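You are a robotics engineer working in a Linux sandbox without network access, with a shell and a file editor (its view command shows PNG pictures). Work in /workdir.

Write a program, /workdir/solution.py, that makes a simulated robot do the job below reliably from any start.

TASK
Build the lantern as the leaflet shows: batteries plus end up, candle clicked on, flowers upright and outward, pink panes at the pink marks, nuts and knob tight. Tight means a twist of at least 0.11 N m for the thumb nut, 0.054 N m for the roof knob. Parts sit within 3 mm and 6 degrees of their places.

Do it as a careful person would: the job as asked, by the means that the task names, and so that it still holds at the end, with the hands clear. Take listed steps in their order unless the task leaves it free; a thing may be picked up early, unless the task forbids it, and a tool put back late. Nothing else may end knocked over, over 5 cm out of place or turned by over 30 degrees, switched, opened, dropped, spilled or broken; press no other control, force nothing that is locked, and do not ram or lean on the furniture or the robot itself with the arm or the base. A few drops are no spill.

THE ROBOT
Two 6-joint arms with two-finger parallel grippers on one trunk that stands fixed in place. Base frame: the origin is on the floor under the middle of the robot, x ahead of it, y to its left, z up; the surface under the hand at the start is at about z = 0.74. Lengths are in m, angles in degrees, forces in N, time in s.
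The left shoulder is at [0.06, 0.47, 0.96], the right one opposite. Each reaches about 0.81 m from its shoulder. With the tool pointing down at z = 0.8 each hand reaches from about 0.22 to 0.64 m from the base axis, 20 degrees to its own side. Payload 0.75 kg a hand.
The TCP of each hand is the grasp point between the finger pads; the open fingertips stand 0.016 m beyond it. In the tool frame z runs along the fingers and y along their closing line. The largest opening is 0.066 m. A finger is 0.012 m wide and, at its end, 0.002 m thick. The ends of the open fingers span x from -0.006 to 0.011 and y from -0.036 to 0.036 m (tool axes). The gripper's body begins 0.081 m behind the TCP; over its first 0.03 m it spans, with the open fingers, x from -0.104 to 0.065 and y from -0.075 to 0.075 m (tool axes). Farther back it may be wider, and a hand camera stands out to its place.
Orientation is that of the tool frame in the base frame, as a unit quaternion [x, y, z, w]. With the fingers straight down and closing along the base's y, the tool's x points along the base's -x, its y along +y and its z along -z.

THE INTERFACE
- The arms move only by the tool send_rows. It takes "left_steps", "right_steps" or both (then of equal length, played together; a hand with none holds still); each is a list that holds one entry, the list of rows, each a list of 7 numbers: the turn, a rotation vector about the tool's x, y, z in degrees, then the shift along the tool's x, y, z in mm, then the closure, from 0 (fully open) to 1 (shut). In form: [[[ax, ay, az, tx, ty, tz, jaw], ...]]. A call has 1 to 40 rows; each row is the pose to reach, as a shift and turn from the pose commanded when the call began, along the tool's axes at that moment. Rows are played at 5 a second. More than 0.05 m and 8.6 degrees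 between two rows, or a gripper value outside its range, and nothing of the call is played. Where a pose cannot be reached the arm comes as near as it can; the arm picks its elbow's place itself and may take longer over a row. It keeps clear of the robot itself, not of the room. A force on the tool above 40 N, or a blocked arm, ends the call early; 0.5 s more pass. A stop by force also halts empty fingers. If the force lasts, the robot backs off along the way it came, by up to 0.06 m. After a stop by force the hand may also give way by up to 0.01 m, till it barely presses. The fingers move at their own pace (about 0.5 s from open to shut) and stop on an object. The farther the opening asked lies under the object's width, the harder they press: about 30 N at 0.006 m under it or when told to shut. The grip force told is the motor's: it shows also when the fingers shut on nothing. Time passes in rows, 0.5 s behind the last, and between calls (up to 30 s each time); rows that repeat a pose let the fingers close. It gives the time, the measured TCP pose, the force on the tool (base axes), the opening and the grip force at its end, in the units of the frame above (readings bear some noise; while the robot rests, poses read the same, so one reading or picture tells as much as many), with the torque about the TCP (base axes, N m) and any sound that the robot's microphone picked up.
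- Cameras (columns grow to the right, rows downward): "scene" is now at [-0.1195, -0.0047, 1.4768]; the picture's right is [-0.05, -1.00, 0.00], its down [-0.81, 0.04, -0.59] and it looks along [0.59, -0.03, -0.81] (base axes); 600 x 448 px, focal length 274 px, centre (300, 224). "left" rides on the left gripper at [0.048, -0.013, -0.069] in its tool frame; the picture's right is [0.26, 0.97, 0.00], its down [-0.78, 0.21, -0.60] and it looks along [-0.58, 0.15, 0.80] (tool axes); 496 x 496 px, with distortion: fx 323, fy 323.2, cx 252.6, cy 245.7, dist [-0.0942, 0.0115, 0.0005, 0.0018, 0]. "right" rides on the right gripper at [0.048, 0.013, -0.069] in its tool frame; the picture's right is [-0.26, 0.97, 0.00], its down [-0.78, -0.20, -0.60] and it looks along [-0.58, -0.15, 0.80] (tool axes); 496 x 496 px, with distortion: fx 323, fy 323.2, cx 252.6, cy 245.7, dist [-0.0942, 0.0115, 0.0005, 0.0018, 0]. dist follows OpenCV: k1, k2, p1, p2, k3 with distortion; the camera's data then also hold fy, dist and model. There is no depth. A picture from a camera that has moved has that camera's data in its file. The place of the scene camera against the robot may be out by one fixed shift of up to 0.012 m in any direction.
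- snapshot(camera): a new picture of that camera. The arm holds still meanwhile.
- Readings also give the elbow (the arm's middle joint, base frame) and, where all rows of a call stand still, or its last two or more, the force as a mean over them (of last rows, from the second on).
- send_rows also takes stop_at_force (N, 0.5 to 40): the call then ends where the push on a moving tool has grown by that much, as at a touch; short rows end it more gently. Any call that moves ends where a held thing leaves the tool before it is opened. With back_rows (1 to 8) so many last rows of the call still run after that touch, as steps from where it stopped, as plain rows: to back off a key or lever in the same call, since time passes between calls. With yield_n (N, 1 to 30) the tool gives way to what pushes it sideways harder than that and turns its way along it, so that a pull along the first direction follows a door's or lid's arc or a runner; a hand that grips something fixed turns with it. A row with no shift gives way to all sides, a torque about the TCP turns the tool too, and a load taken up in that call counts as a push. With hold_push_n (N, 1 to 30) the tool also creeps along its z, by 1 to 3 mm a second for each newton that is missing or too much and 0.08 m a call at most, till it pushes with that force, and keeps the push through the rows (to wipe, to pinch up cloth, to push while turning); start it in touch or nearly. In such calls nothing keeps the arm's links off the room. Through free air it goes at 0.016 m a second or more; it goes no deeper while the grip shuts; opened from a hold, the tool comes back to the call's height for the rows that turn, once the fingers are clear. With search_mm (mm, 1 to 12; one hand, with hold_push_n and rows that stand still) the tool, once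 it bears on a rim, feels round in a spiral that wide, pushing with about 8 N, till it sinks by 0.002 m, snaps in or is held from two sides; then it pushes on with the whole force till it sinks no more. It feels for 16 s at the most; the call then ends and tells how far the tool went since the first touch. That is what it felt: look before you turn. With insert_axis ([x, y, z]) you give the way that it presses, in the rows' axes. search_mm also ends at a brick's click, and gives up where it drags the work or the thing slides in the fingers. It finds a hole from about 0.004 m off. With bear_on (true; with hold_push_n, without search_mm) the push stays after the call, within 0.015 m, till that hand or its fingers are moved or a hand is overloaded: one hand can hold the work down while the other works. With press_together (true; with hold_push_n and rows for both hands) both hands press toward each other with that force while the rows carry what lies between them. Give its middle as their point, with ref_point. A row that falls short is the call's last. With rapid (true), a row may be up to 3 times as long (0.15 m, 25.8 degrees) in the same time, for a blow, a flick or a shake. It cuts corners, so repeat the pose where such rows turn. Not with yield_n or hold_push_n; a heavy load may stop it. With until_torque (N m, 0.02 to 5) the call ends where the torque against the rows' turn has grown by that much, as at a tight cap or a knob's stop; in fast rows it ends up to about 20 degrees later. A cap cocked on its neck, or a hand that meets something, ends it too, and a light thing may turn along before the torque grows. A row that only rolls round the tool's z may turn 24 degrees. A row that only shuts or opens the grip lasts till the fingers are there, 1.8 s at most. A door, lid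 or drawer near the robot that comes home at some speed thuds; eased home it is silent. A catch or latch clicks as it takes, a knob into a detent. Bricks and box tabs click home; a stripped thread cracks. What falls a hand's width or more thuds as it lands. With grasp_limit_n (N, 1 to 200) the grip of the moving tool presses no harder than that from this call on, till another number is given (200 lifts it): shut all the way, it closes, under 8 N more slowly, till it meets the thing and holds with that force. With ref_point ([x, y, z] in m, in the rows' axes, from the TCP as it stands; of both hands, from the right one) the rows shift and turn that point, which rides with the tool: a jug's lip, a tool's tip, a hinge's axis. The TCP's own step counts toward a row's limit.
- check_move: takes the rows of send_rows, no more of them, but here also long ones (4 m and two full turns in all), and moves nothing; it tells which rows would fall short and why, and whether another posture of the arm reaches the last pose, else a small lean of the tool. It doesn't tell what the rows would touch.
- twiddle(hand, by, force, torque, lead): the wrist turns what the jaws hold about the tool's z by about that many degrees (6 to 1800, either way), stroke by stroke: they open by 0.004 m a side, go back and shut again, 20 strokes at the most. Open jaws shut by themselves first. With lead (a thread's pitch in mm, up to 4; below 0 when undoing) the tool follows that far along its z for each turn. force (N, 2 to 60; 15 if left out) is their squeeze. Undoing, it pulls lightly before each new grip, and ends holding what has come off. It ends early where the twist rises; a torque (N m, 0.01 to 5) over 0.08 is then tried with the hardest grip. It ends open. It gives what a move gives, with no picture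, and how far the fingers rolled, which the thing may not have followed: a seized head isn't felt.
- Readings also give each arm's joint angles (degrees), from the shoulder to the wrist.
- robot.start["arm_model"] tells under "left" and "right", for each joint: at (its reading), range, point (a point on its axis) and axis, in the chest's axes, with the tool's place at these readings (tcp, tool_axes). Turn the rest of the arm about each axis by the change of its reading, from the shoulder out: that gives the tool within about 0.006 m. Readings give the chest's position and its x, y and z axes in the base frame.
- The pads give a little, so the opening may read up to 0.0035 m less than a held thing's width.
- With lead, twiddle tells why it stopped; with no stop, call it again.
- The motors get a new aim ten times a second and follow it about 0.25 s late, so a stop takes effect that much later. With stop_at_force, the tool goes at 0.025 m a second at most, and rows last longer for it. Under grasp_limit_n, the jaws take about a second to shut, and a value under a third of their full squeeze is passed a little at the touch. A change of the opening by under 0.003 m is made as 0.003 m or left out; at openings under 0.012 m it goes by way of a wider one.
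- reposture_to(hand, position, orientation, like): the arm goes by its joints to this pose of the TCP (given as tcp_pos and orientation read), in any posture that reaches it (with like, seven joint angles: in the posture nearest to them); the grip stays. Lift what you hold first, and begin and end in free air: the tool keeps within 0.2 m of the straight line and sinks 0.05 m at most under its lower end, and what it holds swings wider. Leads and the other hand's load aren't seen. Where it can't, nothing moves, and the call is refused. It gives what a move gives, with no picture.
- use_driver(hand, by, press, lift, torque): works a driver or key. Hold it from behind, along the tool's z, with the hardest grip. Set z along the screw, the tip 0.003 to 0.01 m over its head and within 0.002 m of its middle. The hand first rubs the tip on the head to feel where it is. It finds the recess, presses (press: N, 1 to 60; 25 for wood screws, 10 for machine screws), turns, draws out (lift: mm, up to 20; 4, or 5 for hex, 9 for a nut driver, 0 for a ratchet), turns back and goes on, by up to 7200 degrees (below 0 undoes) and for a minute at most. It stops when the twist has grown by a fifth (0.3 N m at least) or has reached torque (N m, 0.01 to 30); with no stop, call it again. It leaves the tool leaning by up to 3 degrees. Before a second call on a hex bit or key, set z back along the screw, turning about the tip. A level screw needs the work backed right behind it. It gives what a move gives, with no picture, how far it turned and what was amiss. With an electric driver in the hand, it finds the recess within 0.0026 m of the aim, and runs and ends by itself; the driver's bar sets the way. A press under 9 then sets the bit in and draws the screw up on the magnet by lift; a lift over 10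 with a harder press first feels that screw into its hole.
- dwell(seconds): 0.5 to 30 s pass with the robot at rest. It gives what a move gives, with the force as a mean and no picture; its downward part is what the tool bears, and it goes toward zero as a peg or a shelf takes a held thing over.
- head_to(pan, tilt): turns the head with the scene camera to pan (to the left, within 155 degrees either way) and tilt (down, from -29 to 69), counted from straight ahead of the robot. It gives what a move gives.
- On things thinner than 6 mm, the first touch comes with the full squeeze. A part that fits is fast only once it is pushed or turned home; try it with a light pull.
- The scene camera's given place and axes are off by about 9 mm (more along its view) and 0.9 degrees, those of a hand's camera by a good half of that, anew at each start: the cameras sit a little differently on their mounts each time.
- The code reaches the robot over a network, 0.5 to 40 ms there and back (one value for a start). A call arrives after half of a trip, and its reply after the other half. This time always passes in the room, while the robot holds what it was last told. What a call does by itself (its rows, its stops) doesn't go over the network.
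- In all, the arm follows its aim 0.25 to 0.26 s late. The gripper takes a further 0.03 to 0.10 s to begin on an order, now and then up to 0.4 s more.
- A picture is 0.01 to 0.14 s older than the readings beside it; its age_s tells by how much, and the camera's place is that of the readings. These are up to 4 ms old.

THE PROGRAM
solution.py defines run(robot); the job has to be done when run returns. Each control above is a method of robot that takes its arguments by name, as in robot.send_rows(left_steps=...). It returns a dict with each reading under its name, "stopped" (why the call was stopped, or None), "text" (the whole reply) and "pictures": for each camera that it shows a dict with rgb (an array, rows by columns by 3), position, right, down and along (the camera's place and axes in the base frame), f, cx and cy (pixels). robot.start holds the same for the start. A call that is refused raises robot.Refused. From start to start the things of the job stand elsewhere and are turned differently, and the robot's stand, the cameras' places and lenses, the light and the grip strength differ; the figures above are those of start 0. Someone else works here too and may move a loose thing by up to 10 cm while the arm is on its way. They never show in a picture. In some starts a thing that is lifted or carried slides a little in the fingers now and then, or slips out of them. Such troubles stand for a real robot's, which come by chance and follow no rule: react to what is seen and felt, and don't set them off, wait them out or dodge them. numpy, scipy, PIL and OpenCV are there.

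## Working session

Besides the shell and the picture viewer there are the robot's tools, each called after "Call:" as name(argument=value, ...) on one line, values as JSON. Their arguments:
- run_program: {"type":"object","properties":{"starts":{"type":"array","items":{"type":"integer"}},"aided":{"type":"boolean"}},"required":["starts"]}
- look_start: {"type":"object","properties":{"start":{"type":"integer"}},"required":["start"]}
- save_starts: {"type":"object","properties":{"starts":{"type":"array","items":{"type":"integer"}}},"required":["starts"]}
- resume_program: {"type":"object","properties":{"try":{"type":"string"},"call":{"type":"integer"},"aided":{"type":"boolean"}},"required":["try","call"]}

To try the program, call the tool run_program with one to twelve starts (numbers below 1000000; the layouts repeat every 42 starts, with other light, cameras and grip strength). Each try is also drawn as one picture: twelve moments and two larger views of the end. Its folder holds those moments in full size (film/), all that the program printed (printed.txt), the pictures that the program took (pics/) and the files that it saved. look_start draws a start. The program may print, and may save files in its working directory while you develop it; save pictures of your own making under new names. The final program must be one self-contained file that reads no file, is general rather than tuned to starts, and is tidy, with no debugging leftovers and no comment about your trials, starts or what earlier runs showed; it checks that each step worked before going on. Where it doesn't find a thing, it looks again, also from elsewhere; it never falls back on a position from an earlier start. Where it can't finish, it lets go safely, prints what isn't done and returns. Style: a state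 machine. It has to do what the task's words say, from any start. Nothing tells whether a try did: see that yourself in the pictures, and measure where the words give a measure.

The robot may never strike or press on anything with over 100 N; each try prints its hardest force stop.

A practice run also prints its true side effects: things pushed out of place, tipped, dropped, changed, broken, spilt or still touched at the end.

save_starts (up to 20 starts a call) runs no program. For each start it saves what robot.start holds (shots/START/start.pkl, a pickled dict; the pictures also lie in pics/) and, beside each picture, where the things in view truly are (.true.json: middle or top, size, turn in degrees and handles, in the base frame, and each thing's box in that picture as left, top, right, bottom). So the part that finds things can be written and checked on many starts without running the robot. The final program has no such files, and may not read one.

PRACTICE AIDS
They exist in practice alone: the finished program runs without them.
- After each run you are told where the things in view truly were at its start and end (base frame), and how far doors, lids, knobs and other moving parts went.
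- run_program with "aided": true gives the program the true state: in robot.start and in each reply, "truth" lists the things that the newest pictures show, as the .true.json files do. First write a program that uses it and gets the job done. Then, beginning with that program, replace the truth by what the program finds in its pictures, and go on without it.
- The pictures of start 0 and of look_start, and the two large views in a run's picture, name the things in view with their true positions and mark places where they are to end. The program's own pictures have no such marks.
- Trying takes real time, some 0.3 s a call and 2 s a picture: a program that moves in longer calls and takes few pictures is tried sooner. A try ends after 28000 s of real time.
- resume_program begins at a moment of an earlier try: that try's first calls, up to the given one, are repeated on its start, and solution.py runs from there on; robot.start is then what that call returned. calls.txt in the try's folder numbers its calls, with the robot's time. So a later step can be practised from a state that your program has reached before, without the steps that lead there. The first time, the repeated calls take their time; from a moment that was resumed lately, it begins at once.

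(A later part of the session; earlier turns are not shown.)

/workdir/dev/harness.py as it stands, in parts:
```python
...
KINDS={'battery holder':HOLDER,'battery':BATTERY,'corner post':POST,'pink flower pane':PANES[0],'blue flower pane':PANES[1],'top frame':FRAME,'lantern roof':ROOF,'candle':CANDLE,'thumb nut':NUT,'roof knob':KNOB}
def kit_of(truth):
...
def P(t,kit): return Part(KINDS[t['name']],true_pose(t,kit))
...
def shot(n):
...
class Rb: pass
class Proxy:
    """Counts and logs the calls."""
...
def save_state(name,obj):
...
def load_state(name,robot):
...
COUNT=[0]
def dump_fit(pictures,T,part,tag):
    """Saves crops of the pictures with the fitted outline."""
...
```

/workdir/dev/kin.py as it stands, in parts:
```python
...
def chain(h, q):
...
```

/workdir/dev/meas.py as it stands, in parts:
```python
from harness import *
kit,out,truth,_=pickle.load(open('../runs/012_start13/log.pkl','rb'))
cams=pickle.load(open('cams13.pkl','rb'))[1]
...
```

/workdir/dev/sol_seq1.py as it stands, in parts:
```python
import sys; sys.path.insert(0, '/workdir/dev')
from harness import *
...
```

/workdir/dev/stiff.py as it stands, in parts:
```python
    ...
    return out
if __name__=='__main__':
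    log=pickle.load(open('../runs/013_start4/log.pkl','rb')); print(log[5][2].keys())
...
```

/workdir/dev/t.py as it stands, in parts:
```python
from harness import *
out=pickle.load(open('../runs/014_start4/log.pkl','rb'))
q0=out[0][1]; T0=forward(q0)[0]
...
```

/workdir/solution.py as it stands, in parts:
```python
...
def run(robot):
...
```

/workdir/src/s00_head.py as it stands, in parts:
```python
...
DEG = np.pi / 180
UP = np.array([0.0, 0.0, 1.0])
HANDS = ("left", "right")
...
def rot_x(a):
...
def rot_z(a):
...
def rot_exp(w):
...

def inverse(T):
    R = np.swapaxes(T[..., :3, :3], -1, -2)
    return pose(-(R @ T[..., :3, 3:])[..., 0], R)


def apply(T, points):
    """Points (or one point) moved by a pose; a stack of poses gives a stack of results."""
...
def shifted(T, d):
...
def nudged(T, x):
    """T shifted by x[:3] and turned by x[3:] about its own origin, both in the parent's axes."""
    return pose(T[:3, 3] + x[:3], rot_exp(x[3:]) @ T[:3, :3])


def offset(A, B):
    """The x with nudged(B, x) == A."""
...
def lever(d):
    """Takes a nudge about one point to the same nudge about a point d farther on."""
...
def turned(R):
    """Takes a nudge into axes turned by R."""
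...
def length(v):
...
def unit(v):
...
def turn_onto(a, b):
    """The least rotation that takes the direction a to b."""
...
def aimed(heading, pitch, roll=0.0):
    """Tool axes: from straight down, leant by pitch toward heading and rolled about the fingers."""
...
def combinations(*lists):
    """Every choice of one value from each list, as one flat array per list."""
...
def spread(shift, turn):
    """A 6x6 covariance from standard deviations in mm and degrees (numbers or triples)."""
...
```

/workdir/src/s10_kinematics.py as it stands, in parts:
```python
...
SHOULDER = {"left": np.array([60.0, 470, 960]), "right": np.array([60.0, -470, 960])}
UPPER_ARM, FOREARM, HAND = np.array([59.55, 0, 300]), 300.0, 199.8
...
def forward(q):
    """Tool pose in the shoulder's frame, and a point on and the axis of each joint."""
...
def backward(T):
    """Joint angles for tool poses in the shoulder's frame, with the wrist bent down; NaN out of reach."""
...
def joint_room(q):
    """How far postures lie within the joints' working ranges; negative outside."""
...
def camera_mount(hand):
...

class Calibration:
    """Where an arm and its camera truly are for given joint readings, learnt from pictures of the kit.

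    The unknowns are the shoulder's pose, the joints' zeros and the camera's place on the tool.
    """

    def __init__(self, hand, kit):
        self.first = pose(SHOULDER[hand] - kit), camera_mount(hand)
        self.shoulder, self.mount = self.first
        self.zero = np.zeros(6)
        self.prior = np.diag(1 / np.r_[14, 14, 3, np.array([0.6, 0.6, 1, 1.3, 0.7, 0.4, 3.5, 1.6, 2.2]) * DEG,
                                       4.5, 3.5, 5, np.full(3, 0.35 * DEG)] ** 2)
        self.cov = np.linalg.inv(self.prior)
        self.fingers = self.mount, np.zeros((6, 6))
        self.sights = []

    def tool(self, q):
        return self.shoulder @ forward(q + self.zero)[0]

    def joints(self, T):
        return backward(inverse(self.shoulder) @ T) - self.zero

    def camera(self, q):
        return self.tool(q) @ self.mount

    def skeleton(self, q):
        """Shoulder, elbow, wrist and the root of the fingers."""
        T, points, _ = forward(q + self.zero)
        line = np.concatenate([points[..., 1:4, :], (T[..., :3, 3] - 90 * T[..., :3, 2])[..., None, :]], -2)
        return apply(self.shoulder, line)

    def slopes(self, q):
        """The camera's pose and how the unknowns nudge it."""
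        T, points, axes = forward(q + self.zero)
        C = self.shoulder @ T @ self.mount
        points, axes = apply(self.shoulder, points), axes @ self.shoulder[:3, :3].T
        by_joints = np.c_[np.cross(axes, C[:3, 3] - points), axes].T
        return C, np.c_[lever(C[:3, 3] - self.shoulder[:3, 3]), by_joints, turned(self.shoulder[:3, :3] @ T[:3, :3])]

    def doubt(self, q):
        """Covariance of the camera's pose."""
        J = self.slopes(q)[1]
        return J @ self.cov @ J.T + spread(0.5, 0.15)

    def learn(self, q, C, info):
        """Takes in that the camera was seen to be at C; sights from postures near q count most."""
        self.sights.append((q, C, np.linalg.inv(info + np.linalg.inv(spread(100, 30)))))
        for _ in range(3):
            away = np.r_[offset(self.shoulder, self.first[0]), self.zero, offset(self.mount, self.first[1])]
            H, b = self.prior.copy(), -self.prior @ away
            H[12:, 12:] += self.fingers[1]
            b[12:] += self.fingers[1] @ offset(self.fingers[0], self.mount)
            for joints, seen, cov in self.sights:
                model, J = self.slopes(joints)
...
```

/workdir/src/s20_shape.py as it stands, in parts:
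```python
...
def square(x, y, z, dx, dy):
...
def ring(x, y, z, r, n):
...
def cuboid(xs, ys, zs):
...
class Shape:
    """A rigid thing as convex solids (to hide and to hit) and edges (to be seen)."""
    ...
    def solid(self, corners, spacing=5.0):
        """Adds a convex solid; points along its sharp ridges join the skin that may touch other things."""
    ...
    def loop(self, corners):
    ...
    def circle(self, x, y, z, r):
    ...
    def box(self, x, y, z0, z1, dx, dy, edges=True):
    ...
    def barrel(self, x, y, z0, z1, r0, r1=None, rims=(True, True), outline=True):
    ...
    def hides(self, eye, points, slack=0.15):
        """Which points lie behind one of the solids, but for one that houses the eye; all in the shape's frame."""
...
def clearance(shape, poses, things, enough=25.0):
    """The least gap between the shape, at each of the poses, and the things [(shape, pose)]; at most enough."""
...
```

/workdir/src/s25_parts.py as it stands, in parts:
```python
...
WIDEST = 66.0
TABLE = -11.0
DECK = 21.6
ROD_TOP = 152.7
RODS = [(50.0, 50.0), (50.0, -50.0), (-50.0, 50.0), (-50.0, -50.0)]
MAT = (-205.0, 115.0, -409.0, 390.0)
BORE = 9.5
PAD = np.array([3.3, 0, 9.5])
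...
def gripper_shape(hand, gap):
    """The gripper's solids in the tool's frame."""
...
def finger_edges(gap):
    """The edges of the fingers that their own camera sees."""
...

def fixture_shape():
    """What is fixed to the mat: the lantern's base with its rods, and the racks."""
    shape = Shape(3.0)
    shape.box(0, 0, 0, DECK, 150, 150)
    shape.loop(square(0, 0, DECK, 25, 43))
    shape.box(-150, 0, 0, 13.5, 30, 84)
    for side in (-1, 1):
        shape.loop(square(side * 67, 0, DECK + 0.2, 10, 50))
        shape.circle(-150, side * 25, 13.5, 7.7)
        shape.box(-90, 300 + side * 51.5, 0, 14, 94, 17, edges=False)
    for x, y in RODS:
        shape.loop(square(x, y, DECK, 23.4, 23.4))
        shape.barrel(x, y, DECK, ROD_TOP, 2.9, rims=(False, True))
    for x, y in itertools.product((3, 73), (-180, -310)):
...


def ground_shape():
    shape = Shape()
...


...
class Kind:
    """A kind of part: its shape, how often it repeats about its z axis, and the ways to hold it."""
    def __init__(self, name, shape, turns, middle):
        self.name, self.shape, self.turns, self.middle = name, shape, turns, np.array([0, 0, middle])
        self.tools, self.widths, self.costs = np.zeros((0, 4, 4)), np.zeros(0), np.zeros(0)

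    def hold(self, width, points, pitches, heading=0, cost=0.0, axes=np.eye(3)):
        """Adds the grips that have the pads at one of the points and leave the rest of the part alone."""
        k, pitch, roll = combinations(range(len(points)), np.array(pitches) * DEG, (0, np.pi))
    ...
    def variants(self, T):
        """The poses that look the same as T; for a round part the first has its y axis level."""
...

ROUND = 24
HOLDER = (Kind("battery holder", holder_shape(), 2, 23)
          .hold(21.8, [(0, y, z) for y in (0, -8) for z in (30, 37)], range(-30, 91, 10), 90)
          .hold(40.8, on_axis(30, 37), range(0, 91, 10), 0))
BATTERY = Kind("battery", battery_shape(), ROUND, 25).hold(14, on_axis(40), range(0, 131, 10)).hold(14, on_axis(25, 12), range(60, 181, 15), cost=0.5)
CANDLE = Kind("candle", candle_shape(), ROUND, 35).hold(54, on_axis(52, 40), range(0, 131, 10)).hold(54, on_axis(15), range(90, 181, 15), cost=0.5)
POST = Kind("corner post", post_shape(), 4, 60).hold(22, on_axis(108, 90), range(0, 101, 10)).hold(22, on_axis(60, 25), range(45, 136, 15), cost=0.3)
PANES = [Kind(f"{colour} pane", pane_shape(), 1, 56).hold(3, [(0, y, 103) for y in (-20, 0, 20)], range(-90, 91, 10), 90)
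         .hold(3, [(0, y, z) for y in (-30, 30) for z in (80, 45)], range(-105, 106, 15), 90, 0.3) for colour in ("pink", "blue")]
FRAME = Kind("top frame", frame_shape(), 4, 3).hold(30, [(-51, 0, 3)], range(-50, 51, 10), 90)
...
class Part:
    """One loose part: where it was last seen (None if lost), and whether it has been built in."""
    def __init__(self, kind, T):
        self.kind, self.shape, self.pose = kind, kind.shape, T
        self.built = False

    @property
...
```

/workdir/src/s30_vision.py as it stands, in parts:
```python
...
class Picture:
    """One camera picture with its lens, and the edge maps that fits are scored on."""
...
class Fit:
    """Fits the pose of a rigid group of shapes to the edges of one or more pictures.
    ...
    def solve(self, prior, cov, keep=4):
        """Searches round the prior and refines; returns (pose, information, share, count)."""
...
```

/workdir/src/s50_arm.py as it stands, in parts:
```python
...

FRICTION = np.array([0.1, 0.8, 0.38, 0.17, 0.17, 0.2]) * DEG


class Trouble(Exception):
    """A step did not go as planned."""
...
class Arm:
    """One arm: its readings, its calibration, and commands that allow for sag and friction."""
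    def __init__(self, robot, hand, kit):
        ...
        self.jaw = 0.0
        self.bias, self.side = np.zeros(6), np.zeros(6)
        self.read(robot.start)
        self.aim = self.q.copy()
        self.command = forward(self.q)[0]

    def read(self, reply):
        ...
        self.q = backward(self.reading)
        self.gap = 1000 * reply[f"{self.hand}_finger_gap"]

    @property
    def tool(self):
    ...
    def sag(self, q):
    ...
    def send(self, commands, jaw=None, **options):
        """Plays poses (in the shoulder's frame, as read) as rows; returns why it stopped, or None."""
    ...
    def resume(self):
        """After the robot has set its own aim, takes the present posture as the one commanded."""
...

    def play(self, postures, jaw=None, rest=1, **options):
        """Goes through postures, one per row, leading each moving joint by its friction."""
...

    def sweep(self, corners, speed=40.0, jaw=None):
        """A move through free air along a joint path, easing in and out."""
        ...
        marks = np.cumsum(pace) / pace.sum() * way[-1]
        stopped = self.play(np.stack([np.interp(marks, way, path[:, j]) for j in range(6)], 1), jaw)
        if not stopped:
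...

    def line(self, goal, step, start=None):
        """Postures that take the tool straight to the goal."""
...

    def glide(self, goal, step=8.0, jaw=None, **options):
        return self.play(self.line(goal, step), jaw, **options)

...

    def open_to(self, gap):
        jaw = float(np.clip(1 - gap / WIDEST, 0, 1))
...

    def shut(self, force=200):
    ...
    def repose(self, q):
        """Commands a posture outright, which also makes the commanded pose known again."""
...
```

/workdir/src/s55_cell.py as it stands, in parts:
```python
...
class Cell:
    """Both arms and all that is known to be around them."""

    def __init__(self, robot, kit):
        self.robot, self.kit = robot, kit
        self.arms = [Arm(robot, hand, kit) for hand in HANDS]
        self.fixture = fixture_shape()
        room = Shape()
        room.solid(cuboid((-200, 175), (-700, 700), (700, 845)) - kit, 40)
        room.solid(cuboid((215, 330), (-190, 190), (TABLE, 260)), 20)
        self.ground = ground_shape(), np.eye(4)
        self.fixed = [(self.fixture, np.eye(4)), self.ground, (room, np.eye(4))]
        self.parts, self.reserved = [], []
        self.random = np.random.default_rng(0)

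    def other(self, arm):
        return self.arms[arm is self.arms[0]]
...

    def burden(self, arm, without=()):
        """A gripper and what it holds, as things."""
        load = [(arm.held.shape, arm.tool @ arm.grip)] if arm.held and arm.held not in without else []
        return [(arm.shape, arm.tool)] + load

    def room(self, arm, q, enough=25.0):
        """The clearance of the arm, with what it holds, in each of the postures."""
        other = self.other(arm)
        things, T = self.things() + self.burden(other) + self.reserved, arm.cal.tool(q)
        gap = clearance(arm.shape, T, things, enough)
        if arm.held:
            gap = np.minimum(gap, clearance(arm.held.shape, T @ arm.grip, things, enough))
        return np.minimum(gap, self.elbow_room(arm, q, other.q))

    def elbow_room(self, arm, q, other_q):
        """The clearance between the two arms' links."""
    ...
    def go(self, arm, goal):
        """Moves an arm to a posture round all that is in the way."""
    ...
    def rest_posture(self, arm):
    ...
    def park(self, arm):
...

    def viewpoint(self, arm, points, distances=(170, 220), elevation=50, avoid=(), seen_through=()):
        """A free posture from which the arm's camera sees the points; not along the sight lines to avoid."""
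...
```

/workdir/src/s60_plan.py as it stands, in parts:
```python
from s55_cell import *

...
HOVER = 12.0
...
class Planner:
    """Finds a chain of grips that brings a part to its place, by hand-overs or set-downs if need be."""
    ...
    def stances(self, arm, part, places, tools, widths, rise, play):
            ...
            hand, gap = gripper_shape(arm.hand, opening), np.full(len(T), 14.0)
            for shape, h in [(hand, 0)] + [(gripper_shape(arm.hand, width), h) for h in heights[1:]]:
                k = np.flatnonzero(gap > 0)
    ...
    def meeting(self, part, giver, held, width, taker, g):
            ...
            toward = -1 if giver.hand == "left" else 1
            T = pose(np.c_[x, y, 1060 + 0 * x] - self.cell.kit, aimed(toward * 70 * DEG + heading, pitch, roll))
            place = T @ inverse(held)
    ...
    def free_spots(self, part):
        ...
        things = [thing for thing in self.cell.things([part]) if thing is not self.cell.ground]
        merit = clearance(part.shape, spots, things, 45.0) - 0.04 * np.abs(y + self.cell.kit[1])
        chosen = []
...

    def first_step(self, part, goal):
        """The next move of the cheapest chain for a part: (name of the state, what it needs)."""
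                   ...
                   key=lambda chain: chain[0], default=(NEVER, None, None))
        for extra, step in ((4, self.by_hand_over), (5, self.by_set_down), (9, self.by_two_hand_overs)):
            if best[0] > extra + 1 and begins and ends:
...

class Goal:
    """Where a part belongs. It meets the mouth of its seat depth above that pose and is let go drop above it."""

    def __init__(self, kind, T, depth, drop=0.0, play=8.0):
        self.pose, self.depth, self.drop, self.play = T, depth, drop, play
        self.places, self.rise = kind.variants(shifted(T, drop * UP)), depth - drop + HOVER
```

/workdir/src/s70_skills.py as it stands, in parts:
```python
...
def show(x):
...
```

```bash
cd /workdir; python - <<'E'
s=open('src/s10_kinematics.py').read()
s=s[:s.index('class Calibration:')]+'''class Calibration:
    """Where an arm and its camera truly are for given joint readings.

    Its 18 unknowns are the shoulder's pose, the joints' zeros and the camera's place on the tool.
    """

    DOUBT = np.r_[14, 14, 3, np.array([0.6, 0.6, 1, 1.3, 0.7, 0.4, 3.5, 1.6, 2.2]) * DEG, 4.5, 3.5, 5, np.full(3, 0.35 * DEG)]

    def __init__(self, hand, kit):
        self.shoulder, self.zero, self.mount = inverse(kit) @ pose(SHOULDER[hand]), np.zeros(6), camera_mount(hand)

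    def adjust(self, x):
        self.shoulder, self.zero, self.mount = nudged(self.shoulder, x[:6]), self.zero + x[6:12], nudged(self.mount, x[12:])

    def tool(self, q):
        return self.shoulder @ forward(q + self.zero)[0]

    def joints(self, T):
        return backward(inverse(self.shoulder) @ T) - self.zero

    def camera(self, q):
        return self.tool(q) @ self.mount

    def forearm(self, q):
        """The pose of the elbow, with x along the forearm."""
        _, points, axes = forward(q + self.zero)
        along, across = axes[..., 3, :], axes[..., 2, :]
        return self.shoulder @ pose(points[..., 2, :], np.stack([along, across, np.cross(along, across)], -1))

    def skeleton(self, q):
        """Shoulder, elbow, wrist and the root of the fingers."""
        T, points, _ = forward(q + self.zero)
        line = np.concatenate([points[..., 1:4, :], (T[..., :3, 3] - 90 * T[..., :3, 2])[..., None, :]], -2)
        return apply(self.shoulder, line)

    def by_joints(self, q, point):
        """How the joints nudge the hand about a point."""
        _, points, axes = forward(q + self.zero)
        points, axes = apply(self.shoulder, points), axes @ self.shoulder[:3, :3].T
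        return np.c_[np.cross(axes, point - points), axes].T

    def slopes(self, q):
        """How the unknowns nudge the camera."""
        eye = self.camera(q)[:3, 3]
        return np.c_[lever(eye - self.shoulder[:3, 3]), self.by_joints(q, eye), turned(self.tool(q)[:3, :3])]
'''
open('src/s10_kinematics.py','w').write(s)

s=open('src/s25_parts.py').read()
a=s.index('def fixture_shape():'); b=s.index('def ground_shape():')
s=s[:a]+'''def forearm_shape():
    shape = Shape()
    shape.solid(cuboid((0, FOREARM), (-34, 34), (-28, 28)), 15)
    return shape


def base_shape():
    """The lantern's base with its pockets, pink marks and rods."""
    shape = Shape(3.0)
    shape.box(0, 0, 0, DECK, 150, 150)
    shape.loop(square(0, 0, DECK, 25, 43))
    for side in (-1, 1):
        shape.loop(square(side * 67, 0, DECK + 0.2, 10, 50))
    for x, y in RODS:
        shape.loop(square(x, y, DECK, 23.4, 23.4))
        shape.barrel(x, y, DECK, ROD_TOP - 1.5, 2.95, rims=(False, False))
        shape.circle(x, y, ROD_TOP, 1.9)
    return shape


def racks_shape():
    """What is fixed to the mat, and the mat's outline."""
    shape = Shape(2.5)
    shape.box(-150, 0, 0, 13.5, 30, 84)
    for side in (-1, 1):
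        shape.circle(-150, side * 25, 13.5, 7.7)
        shape.box(-90, 300 + side * 51.5, 0, 14, 94, 17, edges=False)
    for x, y in itertools.product((3, 73), (-180, -310)):
        shape.box(x, y, 0, 17, 20, 70, edges=False)
    shape.step = 6.0
    shape.loop(square((MAT[0] + MAT[1]) / 2, (MAT[2] + MAT[3]) / 2, 0, MAT[1] - MAT[0], MAT[3] - MAT[2]))
    return shape


'''+s[b:]
s=s.replace("DECK = 21.6\n","DECK = 21.6\nPOCKET = DECK - 6\n")
s=s.replace("ROUND = 24\n",'ROUND = 24\nFOREARM_SHAPE = forearm_shape()\nBASE = Kind("base", base_shape(), 2, 11)\n')
s=s.replace('''        self.built = False
''','''        self.built = kind is BASE
''')
open('src/s25_parts.py','w').write(s)

s=open('src/s50_arm.py').read()
s=s.replace('''FRICTION = np.array([0.1, 0.8, 0.38, 0.17, 0.17, 0.2]) * DEG
''','''STIFFNESS = np.array([80, 225, 240, 30, 80, 9]) * 1000.0
''')
s=s.replace('''        self.bias, self.side = np.zeros(6), np.zeros(6)
''','''        self.bias, self.side = np.zeros(6), np.zeros(6)
        self.friction = np.array([0.1, 0.75, 0.2, 0.1, 0.1, 0.1]) * DEG
        self.heard = ""
''')
s=s.replace('''        self.gap = 1000 * reply[f"{self.hand}_finger_gap"]
''','''        self.gap = 1000 * reply[f"{self.hand}_finger_gap"]
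        self.heard += "".join(line for line in reply.get("text", "").splitlines() if line.startswith("heard"))
''')
a=s.index("    def play("); b=s.index("    def sweep(")
s=s[:a]+'''    def play(self, postures, jaw=None, rest=1, strain=0.0, **options):
        """Goes through postures, one per row, leading each moving joint by its friction and by a strain."""
        commands = []
        for q in postures:
            step = q - self.aim
            self.side = np.where(np.abs(step) > 0.04 * DEG, np.sign(step), self.side)
            self.aim = q
            commands.append(forward(q - self.sag(q) + self.side * self.friction + strain)[0])
        return self.send(commands + commands[-1:] * rest, jaw, **options)

    def strain(self, point, force):
        """How far the joints give when the hand pushes down at a point with a force."""
        return -force * self.cal.by_joints(self.aim, point)[2] / STIFFNESS

    def adapt(self, before):
        """Learns sag and friction from where a slow move through free air came to rest."""
        miss = np.clip(self.q - self.aim, -DEG, DEG) * ((self.aim - before) * self.side > 0.5 * DEG)
        self.bias += 0.2 * miss
        self.friction = np.clip(self.friction - 0.15 * miss * self.side, 0, 1.2 * DEG)

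'''+s[b:]
a=s.index("        stopped = self.play(np.stack("); b=s.index("    def line(")
s=s[:a]+'''        return self.play(np.stack([np.interp(marks, way, path[:, j]) for j in range(6)], 1), jaw)

'''+s[b:]
a=s.index("    def glide("); b=s.index("    def open_to(")
s=s[:a]+'''    def glide(self, goal, step=8.0, free=False, **options):
        """A straight move, step mm a row."""
        before = self.aim
        stopped = self.play(self.line(goal, step), **options)
        if free and not stopped:
            self.adapt(before)
        return stopped

    def miss(self, goal, point):
        return apply(self.tool, point) - apply(goal, point)

    def settle(self, goal, point, tolerance=1.0, height=2.0, tries=4):
        """Corrects the aim in free air until a point of the tool is read to be where the goal has it.

        Returns the correction, which is best kept for the next few millimetres.
        """
        correction = np.zeros(3)
        for _ in range(tries):
            miss = self.miss(goal, point)
            miss *= np.r_[[length(miss[:2]) > tolerance] * 2, abs(miss[2]) > height]
            if not miss.any():
                break
            correction -= 0.7 * miss
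            if self.glide(shifted(goal, correction), 4.0, rest=0):
                raise Trouble(f"the {self.hand} arm was stopped")
        return correction

'''+s[b:]
open('src/s50_arm.py','w').write(s)

s=open('src/s55_cell.py').read()
a=s.index("    def __init__(self, robot, kit):"); b=s.index("    def other(")
s=s[:a]+'''    def __init__(self, robot, kit):
        self.robot, self.kit = robot, kit
        self.arms = [Arm(robot, hand, kit) for hand in HANDS]
        surroundings = Shape()
        surroundings.solid(apply(inverse(kit), cuboid((-200, 175), (-700, 700), (700, 845))), 40)
        surroundings.solid([(x, y, z) for x, z in ((215, TABLE), (270, 270), (400, TABLE)) for y in (-200, 200)], 20)
        self.racks, self.ground = (racks_shape(), np.eye(4)), (ground_shape(), np.eye(4))
        self.fixed = [self.racks, self.ground, (surroundings, np.eye(4))]
        self.base = Part(BASE, np.eye(4))
        self.parts, self.reserved = [self.base], []
        self.random = np.random.default_rng(0)

'''+s[b:]
a=s.index("    def burden("); b=s.index("    def elbow_room(")
s=s[:a]+'''    def burden(self, arm, without=()):
        """A forearm, its gripper and what that holds, as things."""
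        load = [(arm.held.shape, arm.tool @ arm.grip)] if arm.held and arm.held not in without else []
        return [(FOREARM_SHAPE, arm.cal.forearm(arm.q)), (arm.shape, arm.tool)] + load

    def room(self, arm, q, enough=25.0):
        """The clearance of the arm, with what it holds, in each of the postures."""
        other = self.other(arm)
        things, T = self.things() + self.burden(other) + self.reserved, arm.cal.tool(q)
        gap = np.minimum(clearance(arm.shape, T, things, enough), clearance(FOREARM_SHAPE, arm.cal.forearm(q), things, enough))
        if arm.held:
            gap = np.minimum(gap, clearance(arm.held.shape, T @ arm.grip, things, enough))
        return np.minimum(gap, self.elbow_room(arm, q, other.q))

'''+s[b:]
s=s[:s.index("    def viewpoint(")]
open('src/s55_cell.py','w').write(s)
E
cat > src/s57_eyes.py <<'E'
from s55_cell import *


# ---------------------------------------------------------------- looking with the hands' cameras

class Eyes:
    """Takes pictures, and by them keeps both arms' calibration and the base's place up to date (a Kalman filter)."""

    def __init__(self, cell):
        self.cell = cell
        self.cov = np.diag(np.r_[Calibration.DOUBT, Calibration.DOUBT, 3, 3, 1.5 * DEG] ** 2)
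        self.looks = dict.fromkeys(HANDS, 0)

    def columns(self, arm):
        return slice(0, 18) if arm.hand == "left" else slice(18, 36)

    def disturb(self, shift=2.0):
        """The base lies loose on the mat, and may have been moved."""
        self.cov[36:, 36:] += np.diag([shift, shift, 0.5 * shift * DEG]) ** 2

    def update(self, H, S, found, info):
        """Takes in a fit whose prior S came from the unknowns by H; without info only the estimate moves."""
        gain = self.cov @ H.T @ np.linalg.inv(S)
        x = gain @ found
        if info is not None:
            self.cov = self.cov - gain @ (S - np.linalg.inv(np.linalg.inv(S) + info)) @ gain.T
            self.cov = (self.cov + self.cov.T) / 2
        for arm in self.cell.arms:
            arm.cal.adjust(x[self.columns(arm)])
        base = self.cell.base.pose
        move = nudged(base, np.r_[x[36:38], 0, 0, 0, x[38]]) @ inverse(base)
        for part in self.cell.parts:
            if part.built:
                part.pose = move @ part.pose

    def see_fingers(self, arm, picture):
        """The fingers' edges tell where the camera sits on the tool."""
        H = np.zeros((6, 39))
        H[:, self.columns(arm)][:, 12:] = -lever(-arm.cal.mount[:3, 3])
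        S = H @ self.cov @ H.T + spread(0.3, 0.02)
        T, info, share, _ = Fit([(picture, arm.cal.mount, [])], [(finger_edges(arm.gap), np.eye(4))]).solve(np.eye(4), S)
        if share > 0.55:
            self.update(H, S, offset(T, np.eye(4)), info)

    def see_landmark(self, arm, picture, on_base, wider=1.0):
        """Fits the base or the racks; returns the share of their edges found, or None if too few are in sight."""
        cell = self.cell
        for rough in (True, False):
            C = arm.cal.camera(arm.q)
            back = inverse(C)
            shape, place = (cell.base.shape, cell.base.pose) if on_base else cell.racks
            H = np.zeros((6, 39))
            H[:, self.columns(arm)] = -arm.cal.slopes(arm.q)
            if on_base:
                H[:, 36:] = lever(C[:3, 3] - place[:3, 3])[:, [0, 1, 5]]
            H = turned(back[:3, :3]) @ H
            S = H @ self.cov @ H.T + spread(0.35, 0.09)
            others = [t for t in cell.things() if t[0] is not shape and t is not cell.ground] + [t for a in cell.arms for t in cell.burden(a)]
            fit = Fit([(picture, np.eye(4), [(s, back @ T) for s, T in others])], [(shape, back @ place)])
            T, info, share, count = fit.solve(np.eye(4), S, 10 if self.looks[arm.hand] < 2 else 3)
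            if count < (60 if np.trace(S[:3, :3]) < 100 else 200):
                return None
            if share < 0.5:
                return share
            found = offset(T, np.eye(4))
            rough = rough and length(found[3:]) > DEG
            self.update(H, S, found, None if rough else info)
            if not rough:
                picture.camera = (cell.base.pose if on_base else place) @ inverse(T @ back @ place)
                return share

    def look(self, arm, data=None):
        """Takes a picture with an arm's camera and finds where it was taken from."""
        cell = self.cell
        picture = Picture(data or cell.robot.snapshot(camera=arm.hand)["pictures"][arm.hand])
        if not arm.held and self.looks[arm.hand] < 5:
            self.see_fingers(arm, picture)
        zeros = np.arange(39)[self.columns(arm)][6:12]
        self.cov[zeros, zeros] += (0.008 * DEG) ** 2
        picture.camera = arm.cal.camera(arm.q)
        order = (True, False) if self.looks[arm.hand] < 3 else (False, True)
        picture.shares = {on_base: self.see_landmark(arm, picture, on_base) for on_base in order}
        self.looks[arm.hand] += (picture.shares[True] or 0) >= 0.5
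        picture.hands = [t for a in cell.arms for t in cell.burden(a, cell.parts)]
        return picture

    def viewpoint(self, arm, target, points, distances, elevation, avoid=(), seen_through=()):
        """A free posture from which the camera, aimed at the target, sees most points; not along the lines to avoid."""
        cell = self.cell
        heading, dip, roll, distance = combinations(np.arange(0, 360, 20) * DEG, np.arange(10, 90, 12) * DEG,
                                                    np.arange(0, 360, 30) * DEG, distances)
        R = aimed(heading, np.pi / 2 - dip, roll)
        sight = R[..., 2]
        cameras = pose(target - distance[:, None] * sight, R @ rot_x(-14 * DEG))
        q = arm.cal.joints(cameras @ inverse(arm.cal.mount))
        cost = 2.5 * np.abs(dip - elevation * DEG) + 0.25 * np.abs(q - arm.aim).sum(1) + 0.002 * distance
        for line in avoid:
            cost += 3 * np.abs(sight @ unit(line)) ** 2
        order = np.flatnonzero(joint_room(q) > 3 * DEG)
        order = order[np.argsort(cost[order])]
        things = cell.things(seen_through) + cell.burden(cell.other(arm), seen_through)
        best, tried = (None, np.inf), 0
        for batch in np.array_split(order, len(order) // 40 + 1):
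            for k in batch[cell.room(arm, q[batch], 22.0) >= 22] if len(batch) else ():
                if cost[k] >= best[1] or tried > 120:
                    return best[0]
                eye, Q = cameras[k, :3, 3], apply(inverse(cameras[k]), points)
                hidden = np.abs(Q[:, :2]).max(1) > 0.75 * Q[:, 2]
                for shape, T in things + [(arm.shape, arm.cal.tool(q[k])), (FOREARM_SHAPE, arm.cal.forearm(q[k]))]:
                    hidden |= shape.hides(apply(inverse(T), eye), apply(inverse(T), points - 2 * sight[k]))
                tried += 1
                if cost[k] + 8 * hidden.mean() < best[1]:
                    best = q[k], cost[k] + 8 * hidden.mean()
        return best[0]

    def watch(self, arm, target, points, elevation=30, avoid=(), seen_through=(), distances=(160, 210, 270)):
        """Takes a picture of the points from a good place, or returns None."""
        arm.open_to(WIDEST)
        q = self.viewpoint(arm, np.asarray(target, float), np.asarray(points, float), distances, elevation, avoid, seen_through)
        if q is None:
            return None
        self.cell.go(arm, q)
        return self.look(arm)

    def base_marks(self):
        return apply(self.cell.base.pose, np.vstack([square(0, 0, DECK + 1, 150, 150), ring(0, 0, DECK + 1, 70, 4)]))

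    def measure(self, part, pictures, prior, cov, keep=3):
        """Fits a part's pose to pictures; returns the pose and the share of its edges that were found."""
        others = [thing for thing in self.cell.things([part]) if thing is not self.cell.ground]
        fit = Fit([(p, p.camera, others + p.hands) for p in pictures], [(part.shape, np.eye(4))])
        T, _, share, count = fit.solve(prior, cov, keep)
        return T, share if count >= 25 else 0.0
E
python - <<'E'
s=open('/workdir/src/s60_plan.py').read()
s=s.replace("from s55_cell","from s57_eyes")
s=s.replace("T = pose(np.c_[x, y, 1060 + 0 * x] - self.cell.kit, aimed(","T = inverse(self.cell.kit) @ pose(np.c_[x, y, 1060 + 0 * x], aimed(")
s=s.replace("np.abs(y + self.cell.kit[1])","np.abs(y + self.cell.kit[1, 3])")
s=s[:s.index('class Goal:')]+'''class Goal:
    """Where a part belongs, against a part built in before it.

    It meets the mouth of its seat depth above that pose, and is let go drop above it with the fingers opened by play.
    """

    def __init__(self, kind, parent, relative, depth, drop=0.0, play=8.0):
        self.kind, self.parent, self.relative = kind, parent, relative
        self.depth, self.drop, self.play, self.rise = depth, drop, play, depth - drop + HOVER

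    @property
    def pose(self):
        T = self.parent.pose @ self.relative
        return pose(T[:3, 3], turn_onto(T[:3, 2], UP) @ T[:3, :3])

    @property
    def places(self):
        return self.kind.variants(shifted(self.pose, self.drop * UP))
'''
s=s.replace('''            for shape, h in [(hand, 0)]''','''            gap = np.minimum(gap, clearance(FOREARM_SHAPE, arm.cal.forearm(arm.cal.joints(T)), things, 22.0) - 8) if len(T) else gap
            for shape, h in [(hand, 0)]''')
open('/workdir/src/s60_plan.py','w').write(s)
E
cat > dev/replay.py <<'E'
from harness import *
def replay(run,verbose=True):
    kit,out,truth,cals=pickle.load(open(run+'/log.pkl','rb'))
    r=Rb(); r.start=shot(int(run.split('start')[-1]))[0]
    cell=Cell(r,pose(kit+[4,-5,0])); cell.parts+=[P(t,kit) for t in truth]; eyes=Eyes(cell)
    for n,(tag,h,q,data,C) in enumerate(out):
        a=cell.arms[h=='right']; a.q=q
        if n>=2: o=cell.other(a); o.q=cell.rest_posture(o)
        b=a.cal.camera(q); t=time.time(); p=eyes.look(a,data)
        if verbose and (n<12 or n%4==0): print(n,tag,h,{k:v and round(v,2) for k,v in p.shares.items()},show(offset(p.camera,b)),show(offset(cell.base.pose,np.eye(4)))[[0,1,5]],round(time.time()-t,1))
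    return cell
if __name__=='__main__':
    cell=replay('../runs/012_start13')
    for a in cell.arms: print(a.cal.zero/DEG,offset(a.cal.mount,camera_mount(a.hand)))
E
cd dev; python replay.py 2>&1 | tail -32
```

```text
  return pose(-(R @ T[..., :3, 3:])[..., 0], R)
/workdir/src/s00_head.py:70: RuntimeWarning: invalid value encountered in matmul
  return np.asarray(points) @ T[:3, :3].T + T[:3, 3]
/workdir/src/s30_vision.py:97: RuntimeWarning: invalid value encountered in matmul
  D = np.vstack([d @ A[:3, :3].T for A, _, d in parts])
/workdir/src/s00_head.py:80: RuntimeWarning: invalid value encountered in matmul
  return pose(T[:3, 3] + x[:3], rot_exp(x[3:]) @ T[:3, :3])
/workdir/src/s57_eyes.py:31: RuntimeWarning: invalid value encountered in matmul
  move = nudged(base, np.r_[x[36:38], 0, 0, 0, x[38]]) @ inverse(base)
/workdir/src/s57_eyes.py:34: RuntimeWarning: invalid value encountered in matmul
  part.pose = move @ part.pose
0 start left {True: 0.78, False: 0.8} [ 8.55 -3.59  1.05  2.2  -1.87 -0.38] [0.28 0.19 0.05] 0.7
1 start right {True: 0.67, False: 0.76} [-1.82  0.92  1.67 -2.04 -3.19  1.03] [ 0.06 -0.08 -0.01] 0.7
2 base left {True: 0.77, False: None} [ 0.11 -0.93 -0.75  0.    0.2   0.01] [-0.5   0.24  0.01] 0.3
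3 base left {True: 0.69, False: 0.77} [ 3.03  0.31  2.85 -0.24 -0.27  0.12] [ 0.09  0.16 -0.01] 0.3
4 base left {False: 0.85, True: 0.7} [ 0.64 -0.79  1.1  -0.08 -0.04 -0.04] [ 0.17 -0.05 -0.  ] 0.2
5 base left {False: 0.57, True: 0.68} [ 0.05  0.49 -0.1  -0.04  0.05 -0.12] [ 0.21 -0.02 -0.04] 0.2
6 roof left {False: 0.84, True: 0.63} [ 0.04  0.14 -0.18 -0.02  0.04 -0.04] [ 0.17 -0.05 -0.05] 0.2
7 roof left {False: 0.76, True: 0.64} [-0.64  0.04  0.06  0.05  0.1   0.03] [ 0.17  0.06 -0.02] 0.2
8 roof left {False: None, True: None} [0. 0. 0. 0. 0. 0.] [ 0.17  0.06 -0.02] 0.1
9 frame left {False: 0.71, True: 0.65} [ 0.1  -0.12  0.78  0.15 -0.06 -0.05] [ 0.2  -0.04 -0.03] 0.2
10 frame left {False: 0.89, True: None} [-0.13  0.18 -0.09  0.01  0.02  0.07] [ 0.19  0.03 -0.02] 0.1
11 frame left {False: None, True: None} [0. 0. 0. 0. 0. 0.] [ 0.19  0.03 -0.02] 0.1
12 leaflet left {False: None, True: 0.73} [ 0.1   0.07 -0.03  0.01 -0.04 -0.01] [ 0.17  0.02 -0.02] 0.1
16 base right {True: 0.75, False: None} [ 0.35  1.15 -0.14 -0.    0.07 -0.05] [ 0.12 -0.   -0.02] 0.3
20 battery holder right {False: 0.74, True: None} [-0.49  0.12 -0.09  0.06 -0.    0.05] [2097152.         0.        -0.03] 0.2
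24 candle right {False: None, True: None} [-0.   -0.01  0.01  0.   -0.    0.  ] [nan nan nan] 0.2
28 battery right {False: 0.83, True: None} [ 0.55 -0.3  -0.14 -0.09 -0.13  0.03] [nan nan nan] 0.2
32 thumb nut right {False: 0.62, True: None} [-0.35  0.22  0.18  0.09  0.06  0.12] [nan nan nan] 0.2
36 rack right {False: None, True: None} [ 0. -0.  0.  0. -0.  0.] [nan nan nan] 0.1
[-0.41  0.05  0.26  2.69  0.36 -0.07] [-5.06  2.19 -3.86  0.    0.   -0.01]
[ 0.66  0.34 -0.17 -3.55  0.01 -0.33] [ 3.72  2.17 -5.64 -0.    0.    0.  ]
```

```bash
cd /workdir; python - <<'E'
s=open('src/s57_eyes.py').read()
s=s.replace('''        base = self.cell.base.pose
        move = nudged(base, np.r_[x[36:38], 0, 0, 0, x[38]]) @ inverse(base)
''','''        centre = self.cell.base.pose[:3, 3]
        move = pose(centre + np.r_[x[36:38], 0], rot_z(x[38])) @ pose(-centre)
''')
open('src/s57_eyes.py','w').write(s)
s=open('src/s00_head.py').read()
s=s.replace('''def inverse(T):
    R = np.swapaxes(T[..., :3, :3], -1, -2)
    return pose(-(R @ T[..., :3, 3:])[..., 0], R)
''','''def inverse(T):
    return np.linalg.inv(T)
''')
s=s.replace('''    """T shifted by x[:3] and turned by x[3:] about its own origin, both in the parent's axes."""
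    return pose(T[:3, 3] + x[:3], rot_exp(x[3:]) @ T[:3, :3])''','''    """T shifted by x[:3] and turned by x[3:] about its own origin, both in the parent's axes."""
    return pose(T[:3, 3] + x[:3], rot_exp(x[3:]) @ T[:3, :3])''')
open('src/s00_head.py','w').write(s)
E
cd dev; python replay.py 2>&1 | tail -8; python - <<'E'
from harness import *
T=pose(np.random.rand(2000,3),rot_z(np.random.rand(2000)))
import timeit; print(timeit.timeit(lambda:inverse(T),number=20)/20,timeit.timeit(lambda:inverse(T[0]),number=2000)/2000)
E
grep -n "heard" ../runs/013_start4/printed.txt
```

```text
16 base right {True: 0.75, False: None} [ 0.84  1.11 -0.26  0.01  0.09 -0.06] [ 0.11 -0.   -0.02] 0.3
20 battery holder right {False: 0.73, True: None} [-0.4  -0.35  0.14 -0.02  0.05 -0.01] [ 0.1  -0.1  -0.03] 0.2
24 candle right {False: None, True: None} [0. 0. 0. 0. 0. 0.] [ 0.11 -0.05 -0.03] 0.2
28 battery right {False: 0.85, True: 0.77} [ 0.55 -0.41 -0.03 -0.09 -0.11 -0.04] [ 0.11 -0.03 -0.02] 0.2
32 thumb nut right {False: 0.66, True: 0.66} [-0.26  0.25  0.12  0.09  0.02  0.11] [ 0.09  0.03 -0.01] 0.2
36 rack right {False: None, True: None} [0. 0. 0. 0. 0. 0.] [ 0.11  0.03 -0.01] 0.1
[-0.41  0.05  0.26  2.69  0.36 -0.07] [-5.06  2.19 -3.86  0.    0.   -0.01]
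[ 0.64  0.29 -0.16 -3.59  0.05 -0.35] [ 3.85  2.23 -5.58 -0.    0.    0.  ]
0.0006414869500076748 4.04939949976324e-06
57:   !! call 129 heard: snap
```

```bash
cd /workdir; python - <<'E'
s=open('src/s50_arm.py').read()
s=s.replace('''    def open_to(self, gap):''','''    def relax(self):
        """Stops pushing on whatever the hand touches."""
        pushing = self.command
        self.resume()
        command, self.command = self.command, pushing
        self.send([command])

    def open_to(self, gap):''')
open('src/s50_arm.py','w').write(s)
s=open('src/s60_plan.py').read()
s=s.replace('''    def first_step(self''','''    def stroke(self, arm, part, seat, tool, width):
        """The widest turn that a hand with this grip can give a round part: (first angle, last angle, cost)."""
        n, step = 48, 7.5 * DEG
        T = seat @ pose(R=rot_z(np.arange(n) * step)) @ tool
        q = arm.cal.joints(T)
        room = np.minimum(joint_room(q), joint_room(arm.cal.joints(shifted(T, 14 * UP))))
        k = np.flatnonzero(room > 0)
        free = np.zeros(n, bool)
        if len(k):
            things = self.cell.things([part]) + self.cell.burden(self.cell.other(arm))
            free[k] = np.minimum.reduce([clearance(gripper_shape(arm.hand, width + 9), T[k], things, 5.0) + 4,
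                                         clearance(FOREARM_SHAPE, arm.cal.forearm(q[k]), things, 9.0) - 3,
                                         self.cell.elbow_room(arm, q[k], self.cell.other(arm).q)]) > 5
        joined = free & np.roll(free, -1) & (np.abs(q - np.roll(q, -1, 0)).max(1) < 25 * DEG)
        runs = [next((m for m in range(24) if not joined[(first + m) % n]), 24) for first in range(n)]
        first = max(range(n), key=lambda i: (runs[i], np.nan_to_num(room[np.arange(i, i + runs[i] + 1) % n]).min()))
        return (first + runs[first]) * step, first * step, 24 / (runs[first] + 0.01)

    def first_step(self''')
open('src/s60_plan.py','w').write(s)
E
cat > src/s70_skills.py <<'E'
from s60_plan import *


# ---------------------------------------------------------------- handling parts

def note(*words):
    print(*[np.round(w, 2) if isinstance(w, (float, np.ndarray)) else w for w in words])


def show(x):
    return np.r_[x[:3], x[3:] / DEG]


class Skills:
    """Picking, passing on and putting down parts, each checked by the readings and the cameras."""

    def __init__(self, cell, eyes, planner):
        self.cell, self.eyes, self.planner = cell, eyes, planner

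    def approach(self, stance, tool):
        """Brings the open hand from where it waits round the part."""
        arm, near = stance.arm, shifted(tool, 14 * stance.way)
        if arm.glide(near, 6.0, free=True):
            raise Trouble("the hand was stopped on its way to a part")
        tool_aim = shifted(tool, arm.settle(near, PAD, 1.5, 3.0, 2) * 0.5)
        arm.glide(tool_aim, 3.0)
        for _ in range(3):
            miss = arm.miss(tool, PAD)
            if length(miss) < 2:
                break
            tool_aim = shifted(tool_aim, -0.7 * np.clip(miss, -4, 4))
            arm.glide(tool_aim, 3.0, rest=0)
        note("  approach miss", arm.miss(tool, PAD))

    def grasp(self, part, stance, T):
        """Shuts the hand on a part that is at T."""
        arm = stance.arm
        arm.shut()
        note("  gap", arm.gap, "of", stance.width, arm.reply[f"{arm.hand}_grasp_force"])
        if not -5 < arm.gap - stance.width < 3 or arm.gap < 0.3:
            arm.open_to(stance.opening)
            self.withdraw(stance)
            return False
        grip, nominal = inverse(arm.tool) @ T, inverse(stance.tool) @ stance.part_pose
        pinch = apply(inverse(nominal), PAD)
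        R = turn_onto(grip[:3, :3] @ nominal[1, :3], np.array([0, 1.0, 0])) @ grip[:3, :3]
        arm.held, arm.width, arm.grip = part, stance.width, pose(apply(grip, pinch) * (1, 0, 1) - R @ pinch, R)
        return True

    def withdraw(self, stance):
        arm = stance.arm
        arm.glide(shifted(arm.cal.tool(arm.aim), 45 * stance.way), 6.0, free=True)

    def feel(self, arm, pictures=(), loose=1.0):
        """Finds how the held part sits in the fingers, by the hand's own camera and any other pictures."""
        pictures = [self.eyes.look(arm), *[p for p in pictures if p]]
        prior = arm.tool @ arm.grip
        J = lever(prior[:3, 3] - apply(arm.tool, PAD)) @ turned(arm.tool[:3, :3])
        T, share = self.eyes.measure(arm.held, pictures, prior, J @ spread((2 * loose, 0.6, 2 * loose), (1.5, 4 * loose, 1.5)) @ J.T)
        note("  in hand", share, show(np.linalg.solve(J, offset(T, prior))), [{k: v and round(v, 2) for k, v in p.shares.items()} for p in pictures], show(offset(self.cell.base.pose, np.eye(4)))[[0, 1, 5]])
        if share > 0.35:
            arm.grip = inverse(arm.tool) @ T
        return share > 0.35

    def pick(self, part, stance):
        arm, cell = stance.arm, self.cell
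        arm.open_to(stance.opening)
        cell.go(arm, arm.cal.joints(shifted(stance.tool, 45 * stance.way)))
        T, share = self.eyes.measure(part, [self.eyes.look(arm)], stance.part_pose, spread((2, 2, 0.5), (1, 1, 3)))
        note("  before grasp", share, show(offset(T, stance.part_pose)))
        if share < 0.35:
            raise Trouble(f"the {part.kind.name} is not where it was")
        part.pose = T
        self.approach(stance, T @ inverse(stance.part_pose) @ stance.tool)
        if not self.grasp(part, stance, T):
            raise Trouble(f"missed the {part.kind.name}")
        arm.glide(shifted(arm.cal.tool(arm.aim), 32 * UP), 5.0, free=True)
        self.feel(arm)

    def hand_over(self, part, q, stance):
        cell, taker = self.cell, stance.arm
        giver = cell.other(taker)
        cell.park(taker)
        cell.go(giver, q)
        grip = inverse(stance.part_pose) @ stance.tool
        taker.open_to(stance.opening)
        cell.go(taker, taker.cal.joints(giver.tool @ giver.grip @ grip @ pose((0, 0, -50))))
        self.feel(giver, [self.eyes.look(taker)])
        T = giver.tool @ giver.grip
        self.approach(stance, T @ grip)
        if not self.grasp(part, stance, giver.tool @ giver.grip):
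            raise Trouble(f"missed the {part.kind.name}")
        giver.held = None
        giver.open_to(giver.width + 12)
        giver.glide(giver.cal.tool(giver.aim) @ pose((0, 0, -50)), 6.0, free=True)
        self.feel(taker, [self.eyes.look(giver)])

    def place(self, part, goal, stance):
        cell, eyes, arm = self.cell, self.eyes, stance.arm
        other = cell.other(arm)
        variant = inverse(shifted(goal.pose, goal.drop * UP)) @ stance.part_pose

        def above(h, aside=0.0):
            return shifted(goal.pose @ variant, h * UP + aside) @ inverse(arm.grip)

        top = goal.drop + goal.rise
        cell.go(arm, arm.cal.joints(above(top)))
        mouth = goal.pose[:3, 3] + goal.depth * UP
        rim = apply(shifted(goal.pose, goal.depth * UP), np.vstack([goal.kind.foot, goal.kind.foot + 14 * UP]))
        cell.reserved = [(arm.shape, above(h)) for h in np.linspace(goal.drop, top, 4)] + [(arm.shape, shifted(above(goal.drop), 45 * stance.way))]
        try:
            side = eyes.watch(other, mouth - 0.2 * (mouth[2] - 60) * UP, np.vstack([rim, eyes.base_marks()]), 30,
                              [(mouth - arm.cal.camera(arm.q)[:3, 3]) * (1, 1, 0)], [part])
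        finally:
            cell.reserved = []
        sunk = min(3.0, goal.depth / 2, goal.depth - goal.drop)
        for attempt in range(6):
            self.feel(arm, [side])
            foot = arm.grip[:3, 3]
            arm.glide(above(goal.depth + 4), 3.0, free=True)
            aside = arm.settle(above(goal.depth + 4), foot, 0.8, 3.0) * (1, 1, 0)
            note("  hover miss", arm.miss(above(goal.depth), foot), aside)
            for drag in range(3):
                arm.glide(above(goal.depth - 6, aside), 1.0 if drag else 2.0)
                miss = arm.miss(above(goal.depth), foot)
                note("  entered", miss)
                if miss[2] < -sunk:
                    break
                aside = aside - unit(miss * (1, 1, 0)) * (length(miss[:2]) + 1.0)
            eyes.disturb(1.0)
            if miss[2] < -sunk:
                break
            arm.glide(above(goal.depth + 8), 4.0)
            side = side and eyes.look(other)
        else:
            raise Trouble(f"the {part.kind.name} does not go in")
        if goal.drop - 4 < goal.depth - 6:
            arm.glide(above(goal.drop - 4), 5.0)
        note("  down", arm.miss(above(0), foot))
        eyes.disturb()

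    def click(self, arm):
        """Presses the held part straight down, harder and harder, until it is heard to snap home."""
        arm.heard = ""
        point, q = (arm.tool @ arm.grip)[:3, 3], arm.q.copy()
        arm.aim = q
        for force in (8, 14, 20, 25, 30, 35, 40):
            arm.play([q] * 2, strain=arm.strain(point, force))
            note("  press", force, (arm.tool @ arm.grip)[:3, 3] - point, np.array(arm.reply[arm.hand + "_ft_force"]))
            if "snap" in arm.heard:
                break
        self.eyes.disturb(3.0)
        return "snap" in arm.heard

    def release(self, stance):
        arm = stance.arm
        part = arm.held
        arm.relax()
        part.pose, arm.held = arm.tool @ arm.grip, None
        arm.open_to(stance.opening)
        self.withdraw(stance)
E
python - <<'E'
s=open('/workdir/src/s25_parts.py').read()
s=s.replace('''        self.tools, self.widths, self.costs = np.zeros((0, 4, 4)), np.zeros(0), np.zeros(0)
''','''        self.tools, self.widths, self.costs = np.zeros((0, 4, 4)), np.zeros(0), np.zeros(0)
        low = shape.skin[shape.skin[:, 2] < 0.1]
        self.foot = low[[np.argmax(low @ (np.cos(a), np.sin(a), 0)) for a in (np.arange(4) + 0.4) * np.pi / 2]].astype(float)
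''')
open('/workdir/src/s25_parts.py','w').write(s)
E
cat > solution.py <<'E'
import sys; sys.path.insert(0, '/workdir/dev')
from harness import *
from config import *
def jobs(cell):
    B=cell.base; one=lambda k:[p for p in cell.parts if p.kind is k][0]
    J=[Goal(HOLDER,B,pose((0,0,POCKET)),6)]+[Goal(BATTERY,one(HOLDER),pose((0,y,9.4)),36.4,24) for y in(-BORE,BORE)]+[Goal(CANDLE,one(HOLDER),pose((0,0,9.3)),50)]
    J+=[Goal(POST,B,pose((x,y,POCKET)),ROD_TOP-POCKET) for x,y in RODS]
    J+=[Goal(PANES[k%2],B,pose(rot_z(k*np.pi/2)@(-50,0,DECK),rot_z(k*np.pi/2)),114,12) for k in(2,1,3,0)]
    J+=[Goal(FRAME,B,pose((0,0,POCKET+120)),17)]
    return J
def run(robot):
    robot=Proxy(robot,RESUME[1] if RESUME else 0)
    if RESUME: cell,eyes,J,kit=load_state(f'/workdir/runs/{RESUME[0]}/ck{RESUME[1]}.pkl',robot)
    else:
        kit=kit_of(robot.start['truth']); cell=Cell(robot,pose(kit+[4,-5,0])); cell.parts+=[P(t,kit) for t in robot.start['truth']]; eyes=Eyes(cell)
        for a in cell.arms: eyes.look(a,robot.start['pictures'][a.hand])
        for a in cell.arms: a.repose(cell.rest_posture(a))
        for a in cell.arms:
            avoid=[]
            for e in (70,45,35):
                p=eyes.watch(a,(-30,0,30.),eyes.base_marks(),e,avoid,distances=(260,300)); avoid.append((0,0,30)-p.camera[:3,3]); note('cal',a.hand,p.shares)
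            cell.park(a)
        J=jobs(cell)
    m=Eyes.measure
    def measure(self,part,pictures,*a):
        T,s=m(self,part,pictures,*a); dump_fit(pictures,T,part,f'{s:.2f}'); return T,s
    Eyes.measure=measure
    pl=Planner(cell); sk=Skills(cell,eyes,pl)
    try:
      while J:
        save_state(f'ck{robot.n}.pkl',(cell,eyes,J,kit))
        goal=J.pop(0); kind=goal.kind
        part=min([p for p in cell.parts if p.kind is kind and not p.built],key=lambda p:p.pose[0,3])
        while not part.built:
            state,x=pl.first_step(part,goal); note(kind.name,state,'call',robot.n,'fit',COUNT[0],pl.chain[0])
            if state=='pick': sk.pick(part,x)
            elif state=='hand_over': sk.hand_over(part,*x)
            else:
                sk.place(part,goal,x)
                if kind is CANDLE: sk.click(x.arm)
                sk.release(x); part.built=True; part.pose=goal.pose
                pics=[eyes.look(a) for a in cell.arms[::1 if x.arm.hand=='right' else -1]]
                part.pose,s=eyes.measure(part,pics,goal.pose,spread((1,1,3),1.5)); note('  seated',s,show(offset(part.pose,goal.pose)),'base',show(offset(cell.base.pose,np.eye(4)))[[0,1,5]])
                note('  truth',[(np.array(t['centre'])*1e3-kit,t['tilt']) for t in robot.truth if KINDS.get(t['name']) is kind and length(np.array(t['centre'])*1e3-kit-part.middle)<15])
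      save_state(f'ck{robot.n}.pkl',(cell,eyes,J,kit))
    finally: pickle.dump(robot.log,open('log.pkl','wb'))
E
echo "RESUME=None" > dev/config.py
```

```text
(no output)
```

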